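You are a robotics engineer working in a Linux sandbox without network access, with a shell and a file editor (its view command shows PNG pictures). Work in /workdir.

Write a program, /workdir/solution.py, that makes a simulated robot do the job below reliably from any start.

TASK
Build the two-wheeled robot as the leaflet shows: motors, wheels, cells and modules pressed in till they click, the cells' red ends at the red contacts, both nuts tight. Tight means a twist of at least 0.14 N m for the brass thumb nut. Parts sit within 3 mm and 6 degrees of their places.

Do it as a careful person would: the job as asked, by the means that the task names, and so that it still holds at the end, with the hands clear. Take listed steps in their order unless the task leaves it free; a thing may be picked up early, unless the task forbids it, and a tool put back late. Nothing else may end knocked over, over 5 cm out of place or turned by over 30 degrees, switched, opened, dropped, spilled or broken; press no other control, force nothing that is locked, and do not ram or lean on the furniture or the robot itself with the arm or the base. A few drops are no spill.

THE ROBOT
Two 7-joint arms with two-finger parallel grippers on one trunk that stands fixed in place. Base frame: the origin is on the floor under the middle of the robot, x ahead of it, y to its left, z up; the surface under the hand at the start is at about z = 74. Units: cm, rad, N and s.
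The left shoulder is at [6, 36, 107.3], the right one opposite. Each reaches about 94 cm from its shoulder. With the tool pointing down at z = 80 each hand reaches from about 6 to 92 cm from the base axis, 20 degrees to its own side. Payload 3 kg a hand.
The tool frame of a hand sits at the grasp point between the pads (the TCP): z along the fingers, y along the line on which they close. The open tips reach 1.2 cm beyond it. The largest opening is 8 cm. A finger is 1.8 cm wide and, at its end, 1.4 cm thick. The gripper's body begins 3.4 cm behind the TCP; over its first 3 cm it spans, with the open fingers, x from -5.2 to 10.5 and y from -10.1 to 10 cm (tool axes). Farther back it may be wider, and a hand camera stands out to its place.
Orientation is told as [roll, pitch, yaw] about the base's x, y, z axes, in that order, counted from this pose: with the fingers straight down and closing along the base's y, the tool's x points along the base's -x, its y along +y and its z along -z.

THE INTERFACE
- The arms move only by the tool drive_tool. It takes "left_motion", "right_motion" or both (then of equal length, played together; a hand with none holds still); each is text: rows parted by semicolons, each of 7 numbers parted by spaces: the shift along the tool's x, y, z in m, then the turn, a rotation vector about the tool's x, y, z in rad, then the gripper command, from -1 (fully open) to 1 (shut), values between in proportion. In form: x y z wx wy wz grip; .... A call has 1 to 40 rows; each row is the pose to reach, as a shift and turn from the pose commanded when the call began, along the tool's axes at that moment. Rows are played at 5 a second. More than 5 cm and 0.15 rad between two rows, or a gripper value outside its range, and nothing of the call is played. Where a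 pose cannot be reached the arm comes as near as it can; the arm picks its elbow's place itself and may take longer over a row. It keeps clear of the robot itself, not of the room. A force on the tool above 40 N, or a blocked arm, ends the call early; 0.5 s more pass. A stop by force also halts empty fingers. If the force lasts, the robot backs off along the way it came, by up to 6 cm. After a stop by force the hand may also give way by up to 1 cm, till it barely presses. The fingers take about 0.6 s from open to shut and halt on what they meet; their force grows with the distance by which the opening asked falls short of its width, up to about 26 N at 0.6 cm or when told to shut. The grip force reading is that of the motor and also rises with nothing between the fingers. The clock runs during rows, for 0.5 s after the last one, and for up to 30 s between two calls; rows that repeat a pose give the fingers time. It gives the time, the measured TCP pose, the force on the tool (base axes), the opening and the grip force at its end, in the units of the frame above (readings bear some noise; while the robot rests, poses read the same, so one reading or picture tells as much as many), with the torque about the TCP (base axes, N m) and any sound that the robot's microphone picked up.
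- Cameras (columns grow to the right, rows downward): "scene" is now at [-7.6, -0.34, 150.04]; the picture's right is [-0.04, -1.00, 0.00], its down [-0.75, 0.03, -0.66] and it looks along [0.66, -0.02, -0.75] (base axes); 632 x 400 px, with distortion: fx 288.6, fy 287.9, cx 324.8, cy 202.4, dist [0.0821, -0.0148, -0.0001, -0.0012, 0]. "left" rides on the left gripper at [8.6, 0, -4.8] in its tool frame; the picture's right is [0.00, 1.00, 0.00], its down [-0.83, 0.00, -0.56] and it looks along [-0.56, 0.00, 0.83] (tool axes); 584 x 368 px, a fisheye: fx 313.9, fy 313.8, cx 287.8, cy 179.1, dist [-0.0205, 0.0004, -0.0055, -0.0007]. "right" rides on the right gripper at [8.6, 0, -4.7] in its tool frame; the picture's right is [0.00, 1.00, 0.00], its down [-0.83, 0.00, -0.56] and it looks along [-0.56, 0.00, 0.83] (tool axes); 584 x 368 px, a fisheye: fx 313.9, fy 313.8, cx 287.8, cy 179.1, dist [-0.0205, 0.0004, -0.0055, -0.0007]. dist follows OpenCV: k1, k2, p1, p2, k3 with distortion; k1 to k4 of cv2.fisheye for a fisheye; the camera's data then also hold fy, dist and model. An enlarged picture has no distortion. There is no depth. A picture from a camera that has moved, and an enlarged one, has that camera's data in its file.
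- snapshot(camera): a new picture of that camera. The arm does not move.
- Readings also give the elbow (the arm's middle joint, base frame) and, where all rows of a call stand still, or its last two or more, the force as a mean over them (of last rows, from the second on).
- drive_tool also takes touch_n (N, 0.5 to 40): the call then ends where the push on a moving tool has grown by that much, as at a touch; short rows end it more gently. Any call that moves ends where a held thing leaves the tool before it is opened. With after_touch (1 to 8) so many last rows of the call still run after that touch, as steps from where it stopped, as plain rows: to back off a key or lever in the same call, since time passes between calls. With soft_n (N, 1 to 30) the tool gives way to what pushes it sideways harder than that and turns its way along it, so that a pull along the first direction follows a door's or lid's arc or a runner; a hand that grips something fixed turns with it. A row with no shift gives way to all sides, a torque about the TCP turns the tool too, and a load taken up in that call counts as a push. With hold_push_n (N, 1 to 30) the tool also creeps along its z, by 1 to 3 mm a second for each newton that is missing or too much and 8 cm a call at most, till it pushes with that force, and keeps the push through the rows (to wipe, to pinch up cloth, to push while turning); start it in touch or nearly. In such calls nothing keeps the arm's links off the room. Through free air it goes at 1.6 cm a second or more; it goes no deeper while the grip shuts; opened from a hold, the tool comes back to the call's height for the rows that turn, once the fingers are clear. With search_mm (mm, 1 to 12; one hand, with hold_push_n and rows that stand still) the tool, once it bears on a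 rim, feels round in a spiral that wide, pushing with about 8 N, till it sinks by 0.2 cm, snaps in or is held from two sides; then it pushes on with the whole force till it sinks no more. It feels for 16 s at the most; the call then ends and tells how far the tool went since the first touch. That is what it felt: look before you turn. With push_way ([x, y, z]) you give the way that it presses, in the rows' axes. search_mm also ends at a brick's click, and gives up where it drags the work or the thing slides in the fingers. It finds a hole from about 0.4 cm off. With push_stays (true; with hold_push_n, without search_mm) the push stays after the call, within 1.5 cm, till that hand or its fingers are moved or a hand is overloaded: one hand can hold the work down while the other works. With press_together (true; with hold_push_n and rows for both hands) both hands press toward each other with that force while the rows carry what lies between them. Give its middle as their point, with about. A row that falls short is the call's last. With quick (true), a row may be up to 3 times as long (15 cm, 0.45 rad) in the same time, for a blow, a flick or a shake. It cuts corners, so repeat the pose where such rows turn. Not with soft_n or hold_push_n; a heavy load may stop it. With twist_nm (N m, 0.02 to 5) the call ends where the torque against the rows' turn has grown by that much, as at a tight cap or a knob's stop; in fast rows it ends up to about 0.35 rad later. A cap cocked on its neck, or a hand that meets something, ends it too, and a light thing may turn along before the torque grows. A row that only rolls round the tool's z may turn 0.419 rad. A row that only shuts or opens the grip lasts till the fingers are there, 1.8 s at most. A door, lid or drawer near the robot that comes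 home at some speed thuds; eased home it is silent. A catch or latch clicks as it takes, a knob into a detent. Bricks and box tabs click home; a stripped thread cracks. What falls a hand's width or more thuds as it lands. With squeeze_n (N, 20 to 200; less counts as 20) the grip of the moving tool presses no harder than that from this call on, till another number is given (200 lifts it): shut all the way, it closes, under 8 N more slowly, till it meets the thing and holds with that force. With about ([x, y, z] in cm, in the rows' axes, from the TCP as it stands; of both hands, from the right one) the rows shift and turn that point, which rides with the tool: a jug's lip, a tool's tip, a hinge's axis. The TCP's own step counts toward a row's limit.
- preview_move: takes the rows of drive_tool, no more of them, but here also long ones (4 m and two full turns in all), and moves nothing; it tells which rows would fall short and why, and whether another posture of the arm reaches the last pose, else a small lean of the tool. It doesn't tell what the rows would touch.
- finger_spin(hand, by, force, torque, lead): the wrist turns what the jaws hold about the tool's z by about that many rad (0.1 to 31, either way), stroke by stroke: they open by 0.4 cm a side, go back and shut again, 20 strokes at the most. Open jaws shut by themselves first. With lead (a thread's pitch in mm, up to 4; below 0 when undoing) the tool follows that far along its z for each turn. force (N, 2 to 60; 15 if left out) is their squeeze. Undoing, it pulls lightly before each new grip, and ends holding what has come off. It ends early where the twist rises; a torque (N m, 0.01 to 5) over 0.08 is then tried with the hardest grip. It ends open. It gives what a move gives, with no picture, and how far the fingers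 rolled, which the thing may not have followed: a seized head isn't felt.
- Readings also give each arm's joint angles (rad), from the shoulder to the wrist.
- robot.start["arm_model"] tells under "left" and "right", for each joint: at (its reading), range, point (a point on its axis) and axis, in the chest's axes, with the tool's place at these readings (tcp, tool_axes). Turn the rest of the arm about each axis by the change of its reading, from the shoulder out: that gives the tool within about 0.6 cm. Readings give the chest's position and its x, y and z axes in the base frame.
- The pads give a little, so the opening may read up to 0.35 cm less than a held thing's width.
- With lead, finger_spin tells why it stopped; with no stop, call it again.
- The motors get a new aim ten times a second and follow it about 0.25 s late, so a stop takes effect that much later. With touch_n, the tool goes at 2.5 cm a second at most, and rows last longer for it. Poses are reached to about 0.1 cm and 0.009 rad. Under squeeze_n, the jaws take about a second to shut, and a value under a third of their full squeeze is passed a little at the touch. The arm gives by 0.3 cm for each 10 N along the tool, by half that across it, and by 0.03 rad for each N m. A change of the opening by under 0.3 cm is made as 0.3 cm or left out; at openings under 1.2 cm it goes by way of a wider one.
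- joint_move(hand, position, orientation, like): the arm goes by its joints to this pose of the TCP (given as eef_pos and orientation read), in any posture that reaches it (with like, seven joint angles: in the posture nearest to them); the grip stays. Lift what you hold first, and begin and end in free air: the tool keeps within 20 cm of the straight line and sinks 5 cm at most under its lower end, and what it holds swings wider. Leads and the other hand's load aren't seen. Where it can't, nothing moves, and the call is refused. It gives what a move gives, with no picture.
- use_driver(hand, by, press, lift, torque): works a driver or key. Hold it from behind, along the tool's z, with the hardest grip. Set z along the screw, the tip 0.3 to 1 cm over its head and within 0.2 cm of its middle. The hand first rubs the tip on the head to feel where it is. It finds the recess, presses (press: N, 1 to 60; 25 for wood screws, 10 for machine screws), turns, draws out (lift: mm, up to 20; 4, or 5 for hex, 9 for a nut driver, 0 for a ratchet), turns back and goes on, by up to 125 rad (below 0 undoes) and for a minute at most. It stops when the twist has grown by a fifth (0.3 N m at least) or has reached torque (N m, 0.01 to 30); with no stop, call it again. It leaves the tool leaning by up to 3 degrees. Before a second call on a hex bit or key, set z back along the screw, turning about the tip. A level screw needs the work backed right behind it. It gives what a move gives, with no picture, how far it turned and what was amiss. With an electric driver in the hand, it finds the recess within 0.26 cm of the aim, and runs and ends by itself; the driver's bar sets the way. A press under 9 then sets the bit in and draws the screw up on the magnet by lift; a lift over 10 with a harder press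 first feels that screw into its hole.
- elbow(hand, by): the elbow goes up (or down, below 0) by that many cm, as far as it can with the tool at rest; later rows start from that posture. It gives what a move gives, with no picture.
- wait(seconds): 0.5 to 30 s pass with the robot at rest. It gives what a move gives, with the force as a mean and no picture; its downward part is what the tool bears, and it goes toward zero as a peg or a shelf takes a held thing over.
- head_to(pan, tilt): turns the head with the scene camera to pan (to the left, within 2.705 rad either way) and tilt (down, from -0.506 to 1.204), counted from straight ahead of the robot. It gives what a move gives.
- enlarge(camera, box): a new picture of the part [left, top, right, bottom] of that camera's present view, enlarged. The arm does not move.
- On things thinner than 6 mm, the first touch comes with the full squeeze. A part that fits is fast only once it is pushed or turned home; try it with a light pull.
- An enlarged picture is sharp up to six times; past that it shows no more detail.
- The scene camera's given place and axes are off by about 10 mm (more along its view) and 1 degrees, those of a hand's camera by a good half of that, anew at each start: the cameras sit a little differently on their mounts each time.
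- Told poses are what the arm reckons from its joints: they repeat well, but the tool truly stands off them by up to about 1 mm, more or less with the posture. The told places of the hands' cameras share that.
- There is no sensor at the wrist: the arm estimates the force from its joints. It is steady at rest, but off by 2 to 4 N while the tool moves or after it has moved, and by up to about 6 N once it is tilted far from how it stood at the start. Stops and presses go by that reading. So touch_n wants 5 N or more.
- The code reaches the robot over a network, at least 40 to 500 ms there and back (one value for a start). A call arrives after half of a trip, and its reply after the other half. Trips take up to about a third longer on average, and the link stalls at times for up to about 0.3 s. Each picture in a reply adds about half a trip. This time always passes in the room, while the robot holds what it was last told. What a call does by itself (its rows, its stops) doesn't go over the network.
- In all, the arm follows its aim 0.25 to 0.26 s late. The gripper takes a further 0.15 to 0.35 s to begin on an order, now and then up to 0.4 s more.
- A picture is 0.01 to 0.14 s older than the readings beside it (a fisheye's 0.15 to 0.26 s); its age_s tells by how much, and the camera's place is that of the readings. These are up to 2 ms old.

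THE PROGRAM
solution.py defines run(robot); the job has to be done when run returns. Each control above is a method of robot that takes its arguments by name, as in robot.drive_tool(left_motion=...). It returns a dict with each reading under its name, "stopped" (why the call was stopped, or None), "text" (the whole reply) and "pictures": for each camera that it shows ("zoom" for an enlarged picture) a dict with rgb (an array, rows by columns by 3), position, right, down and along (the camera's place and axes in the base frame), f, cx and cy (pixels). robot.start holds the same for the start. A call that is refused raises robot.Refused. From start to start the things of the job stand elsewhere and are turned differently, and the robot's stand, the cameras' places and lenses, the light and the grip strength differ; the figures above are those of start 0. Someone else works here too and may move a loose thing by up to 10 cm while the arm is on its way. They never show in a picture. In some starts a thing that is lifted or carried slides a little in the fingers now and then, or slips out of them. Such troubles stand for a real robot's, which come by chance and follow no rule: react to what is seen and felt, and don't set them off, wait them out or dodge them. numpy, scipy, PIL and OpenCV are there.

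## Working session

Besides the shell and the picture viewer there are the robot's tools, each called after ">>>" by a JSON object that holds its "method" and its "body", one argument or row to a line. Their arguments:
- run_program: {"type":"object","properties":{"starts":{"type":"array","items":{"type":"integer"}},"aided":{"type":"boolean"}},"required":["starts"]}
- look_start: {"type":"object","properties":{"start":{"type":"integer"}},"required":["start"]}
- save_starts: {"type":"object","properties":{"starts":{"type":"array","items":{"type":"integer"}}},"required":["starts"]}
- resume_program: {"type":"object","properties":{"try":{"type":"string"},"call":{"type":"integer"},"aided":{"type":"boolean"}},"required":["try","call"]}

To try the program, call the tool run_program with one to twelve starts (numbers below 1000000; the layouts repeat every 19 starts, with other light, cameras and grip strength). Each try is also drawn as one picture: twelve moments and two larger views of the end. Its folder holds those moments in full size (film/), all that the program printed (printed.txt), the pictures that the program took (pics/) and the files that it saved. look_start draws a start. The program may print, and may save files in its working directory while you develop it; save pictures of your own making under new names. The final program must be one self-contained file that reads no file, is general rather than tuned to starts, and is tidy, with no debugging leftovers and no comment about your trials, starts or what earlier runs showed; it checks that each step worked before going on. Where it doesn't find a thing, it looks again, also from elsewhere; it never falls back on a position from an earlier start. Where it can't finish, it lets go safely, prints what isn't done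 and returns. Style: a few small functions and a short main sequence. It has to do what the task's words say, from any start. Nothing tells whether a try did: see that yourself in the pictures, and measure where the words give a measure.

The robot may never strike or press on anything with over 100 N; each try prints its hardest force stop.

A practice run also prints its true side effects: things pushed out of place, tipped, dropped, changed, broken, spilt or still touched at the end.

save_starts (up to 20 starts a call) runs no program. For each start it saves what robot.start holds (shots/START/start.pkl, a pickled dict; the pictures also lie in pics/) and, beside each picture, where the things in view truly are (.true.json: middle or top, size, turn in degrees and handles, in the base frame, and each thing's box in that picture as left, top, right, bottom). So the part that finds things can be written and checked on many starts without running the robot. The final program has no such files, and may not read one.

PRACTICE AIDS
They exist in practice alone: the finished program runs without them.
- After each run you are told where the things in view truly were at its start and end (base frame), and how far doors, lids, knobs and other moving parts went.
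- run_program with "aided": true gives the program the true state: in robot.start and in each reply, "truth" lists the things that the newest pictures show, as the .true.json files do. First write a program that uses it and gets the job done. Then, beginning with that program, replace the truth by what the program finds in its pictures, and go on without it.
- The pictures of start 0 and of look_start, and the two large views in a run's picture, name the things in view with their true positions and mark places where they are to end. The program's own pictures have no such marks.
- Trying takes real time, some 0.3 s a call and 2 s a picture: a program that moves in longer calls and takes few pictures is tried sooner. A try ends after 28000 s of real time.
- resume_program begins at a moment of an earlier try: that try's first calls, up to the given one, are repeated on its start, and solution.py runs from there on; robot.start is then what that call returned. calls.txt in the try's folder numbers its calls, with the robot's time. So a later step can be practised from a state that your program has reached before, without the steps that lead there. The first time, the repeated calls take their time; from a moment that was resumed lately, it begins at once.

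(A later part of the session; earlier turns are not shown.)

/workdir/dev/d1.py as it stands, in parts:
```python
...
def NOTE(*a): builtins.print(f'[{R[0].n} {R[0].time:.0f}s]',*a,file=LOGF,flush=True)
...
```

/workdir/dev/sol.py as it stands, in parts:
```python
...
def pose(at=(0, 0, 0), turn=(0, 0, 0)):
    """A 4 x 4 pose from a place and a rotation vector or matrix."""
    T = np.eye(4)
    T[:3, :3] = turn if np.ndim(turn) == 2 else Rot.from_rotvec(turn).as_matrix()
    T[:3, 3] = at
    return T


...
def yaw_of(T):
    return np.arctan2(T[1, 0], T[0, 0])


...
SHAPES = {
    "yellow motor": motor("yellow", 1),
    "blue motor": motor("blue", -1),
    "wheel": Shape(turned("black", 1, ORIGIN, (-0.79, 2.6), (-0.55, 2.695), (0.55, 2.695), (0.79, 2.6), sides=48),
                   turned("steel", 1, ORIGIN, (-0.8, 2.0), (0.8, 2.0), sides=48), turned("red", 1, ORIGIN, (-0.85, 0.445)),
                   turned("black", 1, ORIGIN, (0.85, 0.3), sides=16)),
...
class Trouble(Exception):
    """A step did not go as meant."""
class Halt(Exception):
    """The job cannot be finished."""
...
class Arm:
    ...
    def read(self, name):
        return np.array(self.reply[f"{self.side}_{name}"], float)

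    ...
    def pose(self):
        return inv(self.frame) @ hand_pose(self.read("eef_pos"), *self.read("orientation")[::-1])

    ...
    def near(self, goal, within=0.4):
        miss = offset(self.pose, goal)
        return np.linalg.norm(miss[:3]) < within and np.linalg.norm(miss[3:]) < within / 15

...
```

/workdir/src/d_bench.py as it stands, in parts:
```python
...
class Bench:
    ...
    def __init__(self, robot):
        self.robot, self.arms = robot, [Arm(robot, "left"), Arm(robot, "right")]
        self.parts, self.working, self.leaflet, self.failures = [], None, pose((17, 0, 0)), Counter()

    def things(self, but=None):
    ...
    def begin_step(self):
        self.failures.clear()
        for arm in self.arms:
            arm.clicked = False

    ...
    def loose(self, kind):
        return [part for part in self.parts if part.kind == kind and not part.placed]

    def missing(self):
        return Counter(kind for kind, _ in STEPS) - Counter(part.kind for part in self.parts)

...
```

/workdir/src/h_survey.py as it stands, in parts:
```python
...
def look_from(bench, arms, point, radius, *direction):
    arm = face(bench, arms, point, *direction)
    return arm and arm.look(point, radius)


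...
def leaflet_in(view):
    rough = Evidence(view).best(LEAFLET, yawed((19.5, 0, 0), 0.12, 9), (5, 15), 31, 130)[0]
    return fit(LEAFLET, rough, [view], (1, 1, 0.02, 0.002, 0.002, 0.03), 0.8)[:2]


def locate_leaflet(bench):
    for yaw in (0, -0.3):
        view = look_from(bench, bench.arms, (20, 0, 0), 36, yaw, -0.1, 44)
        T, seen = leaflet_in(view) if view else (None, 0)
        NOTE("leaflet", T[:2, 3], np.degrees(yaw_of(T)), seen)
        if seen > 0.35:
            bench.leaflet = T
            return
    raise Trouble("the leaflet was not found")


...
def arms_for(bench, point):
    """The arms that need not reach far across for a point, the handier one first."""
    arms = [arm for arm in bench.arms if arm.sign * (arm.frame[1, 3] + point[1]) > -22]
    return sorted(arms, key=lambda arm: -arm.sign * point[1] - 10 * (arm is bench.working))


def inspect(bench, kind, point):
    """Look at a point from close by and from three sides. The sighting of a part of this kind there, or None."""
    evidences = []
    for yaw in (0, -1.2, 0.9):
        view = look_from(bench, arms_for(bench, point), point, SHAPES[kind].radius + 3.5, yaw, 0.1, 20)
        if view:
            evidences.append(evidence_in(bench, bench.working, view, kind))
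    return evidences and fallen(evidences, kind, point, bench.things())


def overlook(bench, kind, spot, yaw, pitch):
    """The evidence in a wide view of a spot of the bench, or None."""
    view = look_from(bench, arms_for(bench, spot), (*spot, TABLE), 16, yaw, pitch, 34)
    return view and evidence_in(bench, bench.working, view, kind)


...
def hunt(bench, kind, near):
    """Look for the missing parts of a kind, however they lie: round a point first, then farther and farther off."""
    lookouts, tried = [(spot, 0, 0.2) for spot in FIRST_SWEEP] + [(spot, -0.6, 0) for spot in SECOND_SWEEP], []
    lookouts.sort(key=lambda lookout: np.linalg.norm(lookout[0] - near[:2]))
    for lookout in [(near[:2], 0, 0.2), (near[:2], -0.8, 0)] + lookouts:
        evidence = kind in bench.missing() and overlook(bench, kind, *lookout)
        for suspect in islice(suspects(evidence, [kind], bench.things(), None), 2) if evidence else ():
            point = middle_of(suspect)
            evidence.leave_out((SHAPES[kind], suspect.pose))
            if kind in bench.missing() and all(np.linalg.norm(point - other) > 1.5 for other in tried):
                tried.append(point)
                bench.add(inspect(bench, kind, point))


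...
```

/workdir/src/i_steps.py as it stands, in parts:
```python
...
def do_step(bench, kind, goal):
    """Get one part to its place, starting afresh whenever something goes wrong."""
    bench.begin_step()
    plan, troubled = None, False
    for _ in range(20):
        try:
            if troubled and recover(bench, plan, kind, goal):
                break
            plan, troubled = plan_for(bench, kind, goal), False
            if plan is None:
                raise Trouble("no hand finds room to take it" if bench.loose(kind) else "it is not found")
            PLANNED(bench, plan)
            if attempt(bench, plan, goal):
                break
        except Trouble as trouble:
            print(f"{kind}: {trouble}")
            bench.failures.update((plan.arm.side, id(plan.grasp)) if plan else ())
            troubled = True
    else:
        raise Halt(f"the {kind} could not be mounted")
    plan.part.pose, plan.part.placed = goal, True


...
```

```bash
cd /workdir; cat src/a_vis.py
```

```text
"""Builds the two-wheeled robot from its kit, in the order of the leaflet."""
from collections import Counter, namedtuple
from contextlib import suppress
from functools import lru_cache
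from itertools import islice, product

import cv2
import numpy as np
from scipy.optimize import least_squares
from scipy.spatial import ConvexHull
from scipy.spatial.transform import Rotation as Rot

# ---------------------------------------------------------------- poses

def pose(at=(0, 0, 0), turn=(0, 0, 0)):
    """A 4 x 4 pose from a place and a rotation vector or matrix."""
    T = np.eye(4)
    T[:3, :3] = turn if np.ndim(turn) == 2 else Rot.from_rotvec(turn).as_matrix()
    T[:3, 3] = at
    return T


def inv(T):
    return pose(-T[:3, :3].T @ T[:3, 3], T[:3, :3].T)


def carry(T, points):
    return np.asarray(points) @ T[:3, :3].T + T[:3, 3]


def turn_of(T):
    return Rot.from_matrix(T[:3, :3]).as_rotvec()


def nudged(T, step):
    """T shifted and turned about its own origin, in base axes."""
    return pose(T[:3, 3] + step[:3], Rot.from_rotvec(step[3:]).as_matrix() @ T[:3, :3])


def offset(A, B):
    """The step that nudges A onto B."""
    return np.r_[B[:3, 3] - A[:3, 3], turn_of(B @ inv(A))]


def yaw_of(T):
    return np.arctan2(T[1, 0], T[0, 0])


def unit(v):
    return v / (np.linalg.norm(v, axis=-1, keepdims=True) + 1e-12)


# ---------------------------------------------------------------- shapes

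PAINT = {
    "alu": (1.0, 1.0, 1.03), "steel": (0.76, 0.76, 0.76), "white": (1.15, 1.15, 1.15), "black": (0.22, 0.22, 0.22),
    "jig": (0.4, 0.4, 0.42), "grey": (0.58, 0.58, 0.6), "yellow": (1.22, 1.0, 0.33), "blue": (0.4, 0.6, 1.01),
    "navy": (0.31, 0.44, 0.76), "red": (0.94, 0.3, 0.28), "green": (0.38, 0.85, 0.49), "board": (0.3, 0.74, 0.48),
    "gold": (1.0, 0.85, 0.5), "brass": (0.96, 0.85, 0.51), "tarnish": (0.31, 0.26, 0.09), "purple": (0.69, 0.44, 0.93),
    "edge": (0.65, 0.62, 0.5), "mat": (0.74, 0.85, 0.83), "table": (1.0, 1.0, 1.0),
}
PAINTS = list(PAINT)
GROUNDS, UNKNOWN = [PAINTS.index("mat"), PAINTS.index("table")], -1


def slab(paint, xs, ys, zs, corner=0.0):
    """A box with rounded upright corners; a single height gives a printed patch."""
    zs = (zs, zs + 0.003) if np.isscalar(zs) else zs
    (x0, x1), (y0, y1) = sorted(xs), sorted(ys)
    angles = np.linspace(0, np.pi / 2, 4 if corner else 1)
    ring = [(x + sx * corner * (np.cos(a) - 1), y + sy * corner * (np.sin(a) - 1))
            for sx, x in ((-1, x0), (1, x1)) for sy, y in ((-1, y0), (1, y1)) for a in angles]
    return paint, np.array([(x, y, z) for x, y in ring for z in zs], float)


def turned(paint, axis, at, *profile, sides=24):
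    """A round solid about an axis through `at`, from (height, radius) pairs."""
    if len(profile) == 1:
        profile = ((profile[0][0] - 0.003, profile[0][1]), (profile[0][0] + 0.003, profile[0][1]))
    a = np.arange(sides) * 2 * np.pi / sides
    rings = np.concatenate([np.c_[np.full(sides, h), r * np.cos(a), r * np.sin(a)] for h, r in profile])
    return paint, np.roll(rings, axis, axis=1) + at


def wall(paint, axis, run, inner, outer, height, bevel=0.0):
    """An upright wall along x or y with a lead-in at its inner top edge."""
    lip = inner + bevel * np.sign(outer - inner)
    section = [(inner, 0), (outer, 0), (outer, height), (lip, height), (inner, height - 1.7 * bevel)]
    return paint, np.array([((t, s, z), (s, t, z))[axis] for t in run for s, z in section], float)


def pocket(paint, x, y, half_x, half_y, thick, height, bevel=0.0):
    return [solid for s in (-1, 1) for solid in (
        wall(paint, 0, (x - half_x - thick, x + half_x + thick), y + s * half_y, y + s * (half_y + thick), height, bevel),
        wall(paint, 1, (y - half_y - thick, y + half_y + thick), x + s * half_x, x + s * (half_x + thick), height, bevel))]


def span(middle, size):
    return middle - size / 2, middle + size / 2


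class Shape:
    """A thing made of painted convex solids."""

    def __init__(self, *solids):
        self.solids = solids
        self.paint = np.array([PAINTS.index(paint) for paint, _ in solids])
        self.points = np.concatenate([points for _, points in solids])
        planes, ends, faces, owner, first = [], [], [], [], 0
        for k, (_, points) in enumerate(solids):
            hull = ConvexHull(points)
            planes.append(hull.equations[np.unique(hull.equations.round(5) + 0.0, axis=0, return_index=True)[1]])
            for i, corner in np.argwhere(hull.neighbors > np.arange(len(hull.neighbors))[:, None]):
                pair = hull.equations[[i, hull.neighbors[i, corner]]]
                if pair[0, :3] @ pair[1, :3] < 0.99999:
                    ends.append(np.delete(hull.simplices[i], corner) + first)
                    faces.append(pair)
                    owner.append(k)
            first += len(points)
        self.first_plane = np.cumsum([0] + [len(p) for p in planes[:-1]])
        self.planes = np.concatenate(planes).astype(np.float32)
        self.ends, self.faces, self.owner = np.array(ends), np.array(faces), np.array(owner)
        self.low, self.high = self.points.min(0), self.points.max(0)
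        a, b = self.points[self.ends.T]
        self.wires = np.unique(np.round(np.concatenate([a + share * (b - a) for share in np.linspace(0, 1, 9)]) * 2), axis=0) / 2
        self.middle, self.radius = (self.low + self.high) / 2, np.linalg.norm(self.high - self.low) / 2

    def holds(self, points, margin):
        """Whether any of the points lies in a solid, or within the margin of it."""
        points = points[np.linalg.norm(points - self.middle, axis=1) < self.radius + margin]
        outside = np.maximum.reduceat(points @ self.planes[:, :3].T + self.planes[:, 3], self.first_plane, axis=1)
        return bool((outside < margin).any())

    def cast(self, T, eye, rays):
        """Distance to the first solid on each ray (inf for none), and that solid's paint."""
        depth, paint = np.full(len(rays), np.inf), np.full(len(rays), UNKNOWN)
        eye, rays = carry(inv(T), eye), rays @ T[:3, :3]
        near = np.linalg.norm(np.cross(self.middle - eye, rays), axis=1) < self.radius
        if near.any():
            slope = rays[near].astype(np.float32) @ self.planes[:, :3].T
            slope[slope == 0] = 1e-9
            t = -(self.planes @ np.append(eye, 1)).astype(np.float32) / slope
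            enter = np.maximum.reduceat(np.where(slope < 0, t, -np.inf), self.first_plane, axis=1)
            leave = np.minimum.reduceat(np.where(slope > 0, t, np.inf), self.first_plane, axis=1)
            enter[(enter > leave) | (enter < 0)] = np.inf
            depth[near] = enter.min(1)
            paint[near] = self.paint[enter.argmin(1)]
        return depth, np.where(np.isfinite(depth), paint, UNKNOWN)


def cast(things, eye, rays):
    depth, paint = np.full(len(rays), np.inf), np.full(len(rays), UNKNOWN)
    for shape, T in things:
        d, p = shape.cast(T, eye, rays)
        paint, depth = np.where(d < depth, p, paint), np.minimum(d, depth)
    return depth, paint


# ---------------------------------------------------------------- pictures

def tint(rgb):
    """Log brightness and two colour coordinates of white-balanced values."""
    r, g, b = np.moveaxis(np.asarray(rgb, np.float32), -1, 0)
    level = (r + g + b) / 3 + 0.15
    return np.stack([np.log(level), (r - g) / level, (r + g - 2 * b) / (1.73 * level)], -1)


TINTS = tint(list(PAINT.values()))
SPREADS = np.array([(0.35, s, s) for s in 0.06 + 0.22 * np.linalg.norm(TINTS[:, 1:], axis=1)], np.float32)


def likeness(tints, paint):
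    """From 0 to 1: how well colours suit a paint."""
    return np.exp(-0.5 * (((tints - TINTS[paint]) / SPREADS[paint]) ** 2).sum(-1))


class View:
    """An undistorted, white-balanced picture with its camera's pose."""

    def __init__(self, picture, T, white):
        self.rgb = (picture["rgb"] / white).astype(np.float32)
        self.T, self.f, self.centre = T, picture["f"], np.array([picture["cx"], picture["cy"]])
        self.size = np.array(self.rgb.shape[1::-1])

    @property
    def eye(self):
        return self.T[:3, 3]

    def project(self, points):
        c = (np.asarray(points) - self.eye) @ self.T[:3, :3]
        return self.f * c[..., :2] / np.maximum(c[..., 2:], 0.1) + self.centre

    def rays(self, pixels):
        flat = (np.asarray(pixels) - self.centre) / self.f
        return unit(np.concatenate([flat, np.ones_like(flat[..., :1])], -1) @ self.T[:3, :3].T)

    def shows(self, pixels, margin=3):
        return ((pixels > margin) & (pixels < self.size - 1 - margin)).all(-1)

    def colours(self, pixels, blur=0.7):
        grid = np.asarray(pixels, np.float32)
        return cv2.remap(cv2.GaussianBlur(self.rgb, (0, 0), blur), grid, None, cv2.INTER_LINEAR,
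                         borderMode=cv2.BORDER_REPLICATE)


def outline(view, shape, T, others, count):
    """Points of the shape's visible paint borders: place, direction and the paints on either side."""
    facing = shape.faces @ np.append(carry(inv(T), view.eye), 1) > 0
    edges = np.flatnonzero(facing[:, 0] != facing[:, 1])
    a, b = (carry(T, shape.points[shape.ends[edges, k]]) for k in (0, 1))
    pa, pb = view.project(a), view.project(b)
    lengths = np.linalg.norm(pb - pa, axis=1)
    spacing = max(3.0, lengths.sum() / count)
    marks = np.arange(1.0, lengths.sum(), spacing)
    k = np.searchsorted(np.cumsum(lengths), marks)
    share = 1 - (np.cumsum(lengths)[k] - marks) / lengths[k]
    places = a[k] + share[:, None] * (b - a)[k]
    pixels, normals = view.project(places), unit(pb - pa)[k, ::-1] * (1, -1)
    distance = np.linalg.norm(places - view.eye, axis=1)
    own, keep = shape.paint[shape.owner[edges[k]]], view.shows(pixels)
    sides = []
    for gap in (-0.3, 0.3, -2.0, 2.0):
        depth, paint = cast([(shape, T), *others], view.eye, view.rays(pixels + gap * normals))
        sides.append(paint)
        if abs(gap) < 1:
            keep &= depth > distance - 0.12 - 8 * distance / view.f
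    keep &= (sides[0] != sides[1]) & ((sides[0] == own) | (sides[1] == own))
    keep &= (sides[0] == sides[2]) & (sides[1] == sides[3])
    keep &= (np.minimum(*sides[:2]) == UNKNOWN) | (np.abs(TINTS[sides[0]] - TINTS[sides[1]]).max(1) > 0.2)
    return dict(places=carry(inv(T), places)[keep], normals=normals[keep], paints=np.c_[sides[0], sides[1]][keep], spacing=spacing)


def find_edges(view, T, marks, reach):
    """Colour steps across each outline point: their offsets in pixels and how well they suit its paints."""
    step = max(0.8, reach / 10)
    along = np.arange(-13, 14) * step
    pixels = view.project(carry(T, marks["places"]))
    profile = view.colours(pixels[:, None] + along[:, None] * marks["normals"][:, None], 0.5 + 0.4 * step)
    level = np.sqrt(profile.mean(-1) + 0.1)[:, 1:-1]
    slope = np.linalg.norm(profile[:, 2:] - profile[:, :-2], axis=-1)
    before, here, after = slope[:, 1:-3], slope[:, 2:-2], slope[:, 3:-1]
    offsets = along[3:-3] + step * np.clip(0.5 * (before - after) / np.minimum(before - 2 * here + after, -1e-6), -1, 1)
    score = (here >= before) * (here > after) * np.tanh((here / level[:, 2:-2] / 0.09) ** 2)
    tints = tint(profile)
    for paint, colours in zip(marks["paints"].T, (tints[:, :-6], tints[:, 6:])):
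        score *= np.where(paint[:, None] == UNKNOWN, 0.8, 0.2 + 0.8 * np.sqrt(likeness(colours, paint[:, None])))
    jump = TINTS[marks["paints"][:, 1]] - TINTS[marks["paints"][:, 0]]
    wrong_way = np.einsum("nkc,nc->nk", tints[:, 5:-1] - tints[:, 1:-5], jump) < 0
    score[wrong_way & (marks["paints"].min(1) != UNKNOWN)[:, None]] *= 0.05
    return (pixels * marks["normals"]).sum(1)[:, None] + offsets, score


def edge_terms(view, T, marks, found, blur):
    """Each outline point's miss in pixels, its weight and its change with a step of the pose."""
    places = carry(T, marks["places"])
    misses = found[0] - (view.project(places) * marks["normals"]).sum(1)[:, None]
    votes = found[1] * np.exp(-0.5 * (misses / blur) ** 2)
    total = votes.sum(1)
    c = (places - view.eye) @ view.T[:3, :3]
    pull = np.c_[marks["normals"], -(marks["normals"] * c[:, :2]).sum(1) / c[:, 2]] * view.f / c[:, 2:] @ view.T[:3, :3].T
    change = np.c_[pull, np.cross(places - T[:3, 3], pull)]
    return (votes * misses).sum(1) / (total + 1e-9), total / (total + 0.15), change


Fit = namedtuple("Fit", "pose seen support firmness")


def fit(shape, guess, views, slack, reach=0.4, others=(), axes=np.eye(3), count=900):
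    """Refine a pose until the shape's outline lies on the pictures' edges.

    slack says how far the guess may be off along and about the given axes. Besides the pose, the result tells
    what share of the outline was seen, how many pixels long that is, and how firmly each direction is fixed.
    """
    frame = np.kron(np.eye(2), axes)
    prior, T = frame @ np.diag(1 / np.square(slack)) @ frame.T, guess
    for width in (reach, reach, reach / 2, reach / 4, reach / 10, 0):
        sights = []
        for view in views:
            marks = outline(view, shape, T, others, count)
            pixels = max(5.0, width * view.f / np.linalg.norm(T[:3, 3] - view.eye))
            if len(marks["places"]) > 10:
                sights.append((view, marks, find_edges(view, T, marks, pixels), pixels))
        if not sights:
            return Fit(T, 0.0, 0.0, prior)
        for share in (0.6, 0.4, 0.3, 0.2):
            firmness, push, weights, support = prior.copy(), prior @ offset(T, guess), [], 0.0
            for view, marks, found, pixels in sights:
                miss, weight, change = edge_terms(view, T, marks, found, share * pixels)
                weights.append(weight)
                support += weight.sum() * marks["spacing"]
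                weight = weight * min(1.0, 60 / len(weight)) / (0.2 * pixels) ** 2
                firmness += change.T @ (weight[:, None] * change)
                push += change.T @ (weight * miss)
            T = nudged(T, 1.3 * np.linalg.solve(firmness, push))
    return Fit(T, np.concatenate(weights).mean(), support, firmness)


def surest(firm, *loose):
    """The fit that kept to what was expected, unless one of the others explains clearly more of the picture."""
    best = max((firm, *loose), key=lambda found: found.support)
    return best if best.support > 1.2 * firm.support else firm


def solve_mount(sights, mount_slack=(0.6, 0.01)):
    """How a camera really sits, from poses of one fixed, level thing fitted under its told poses."""
    def misses(x):
        thing = pose(x[6:9], (0, 0, x[9]))
        rows = [x[:6] / np.repeat(mount_slack, 3)]
        for told, relative, firmness in sights:
            spread = np.linalg.inv(firmness) + np.diag(np.repeat([0.03, 0.002], 3) ** 2)
            rows.append(np.linalg.solve(np.linalg.cholesky(spread), offset(told @ pose(x[:3], x[3:6]) @ relative, thing)))
        return np.concatenate(rows)
    first = sights[0][0] @ sights[0][1]
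    result = least_squares(misses, np.r_[np.zeros(6), first[:3, 3], yaw_of(first)], loss="soft_l1")
    x = result.x
    return pose(x[:3], x[3:6]), pose(x[6:9], (0, 0, x[9])), np.sqrt(np.mean(result.fun ** 2))
```

```bash
cd /workdir; cp -r src src_v5; python - <<'E'
import re
p='src/h_survey.py'; s=open(p).read()
s=s.replace('''    for yaw in (0, -0.3):
        view = look_from(bench, bench.arms, (20, 0, 0), 36, yaw, -0.1, 44)
        T, seen = leaflet_in(view) if view else (None, 0)
        NOTE("leaflet", T[:2, 3], np.degrees(yaw_of(T)), seen)
''','''    for arm, (yaw, distance) in product(bench.arms, ((0, 44), (-0.3, 44), (0.3, 38))):
        view = look_from(bench, [arm], (20, 0, 0), 36, yaw, -0.1, distance)
        T, seen = leaflet_in(view) if view else (None, 0)
        NOTE("leaflet", view and T[:2, 3], view and np.degrees(yaw_of(T)), seen)
''')
s=s.replace('''    lookouts.sort(key=lambda lookout: np.linalg.norm(lookout[0] - near[:2]))
    for lookout in [(near[:2], 0, 0.2), (near[:2], -0.8, 0)] + lookouts:
        evidence = kind in bench.missing() and overlook(bench, kind, *lookout)
''','''    lookouts.sort(key=lambda lookout: np.linalg.norm(lookout[0] - near[:2]))
    for spot, yaw, pitch in [(near[:2], 0, 0.2), (near[:2], -0.8, 0)] + lookouts:
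        evidence = kind in bench.missing() and overlook(bench, kind, spot, yaw + 0.5 * bench.dead_ends, pitch)
''')
s=s.replace('''        view = look_from(bench, arms_for(bench, point), point, SHAPES[kind].radius + 3.5, yaw, 0.1, 20)
''','''        view = look_from(bench, arms_for(bench, point), point, SHAPES[kind].radius + 3.5, yaw - 0.3 * bench.dead_ends, 0.1, 20)
''')
open(p,'w').write(s)
p='src/d_bench.py'; s=open(p).read()
s=s.replace('''        self.parts, self.working, self.leaflet, self.failures = [], None, pose((17, 0, 0)), Counter()
''','''        self.parts, self.working, self.leaflet = [], None, pose((17, 0, 0))
        self.failures, self.dead_ends = Counter(), 0
''').replace('''        self.failures.clear()
''','''        self.failures, self.dead_ends = Counter(), 0
''')
open(p,'w').write(s)
p='src/i_steps.py'; s=open(p).read()
s=s.replace('''            if plan is None:
                raise Trouble("no hand finds room to take it" if bench.loose(kind) else "it is not found")
''','''            if plan is None:
                bench.dead_ends += 1
                reason = "leaves no hand room to take it" if bench.loose(kind) else "is not found"
                raise Trouble(f"it {reason}") if bench.dead_ends < 4 else Halt(f"the {kind} {reason}")
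''')
open(p,'w').write(s)
E
echo "FROM=None; UNTIL=16; MAXCALLS=1500; CHAOS=0" > dev/cfg.py; python build.py d1
```

```text
1889 lines
```

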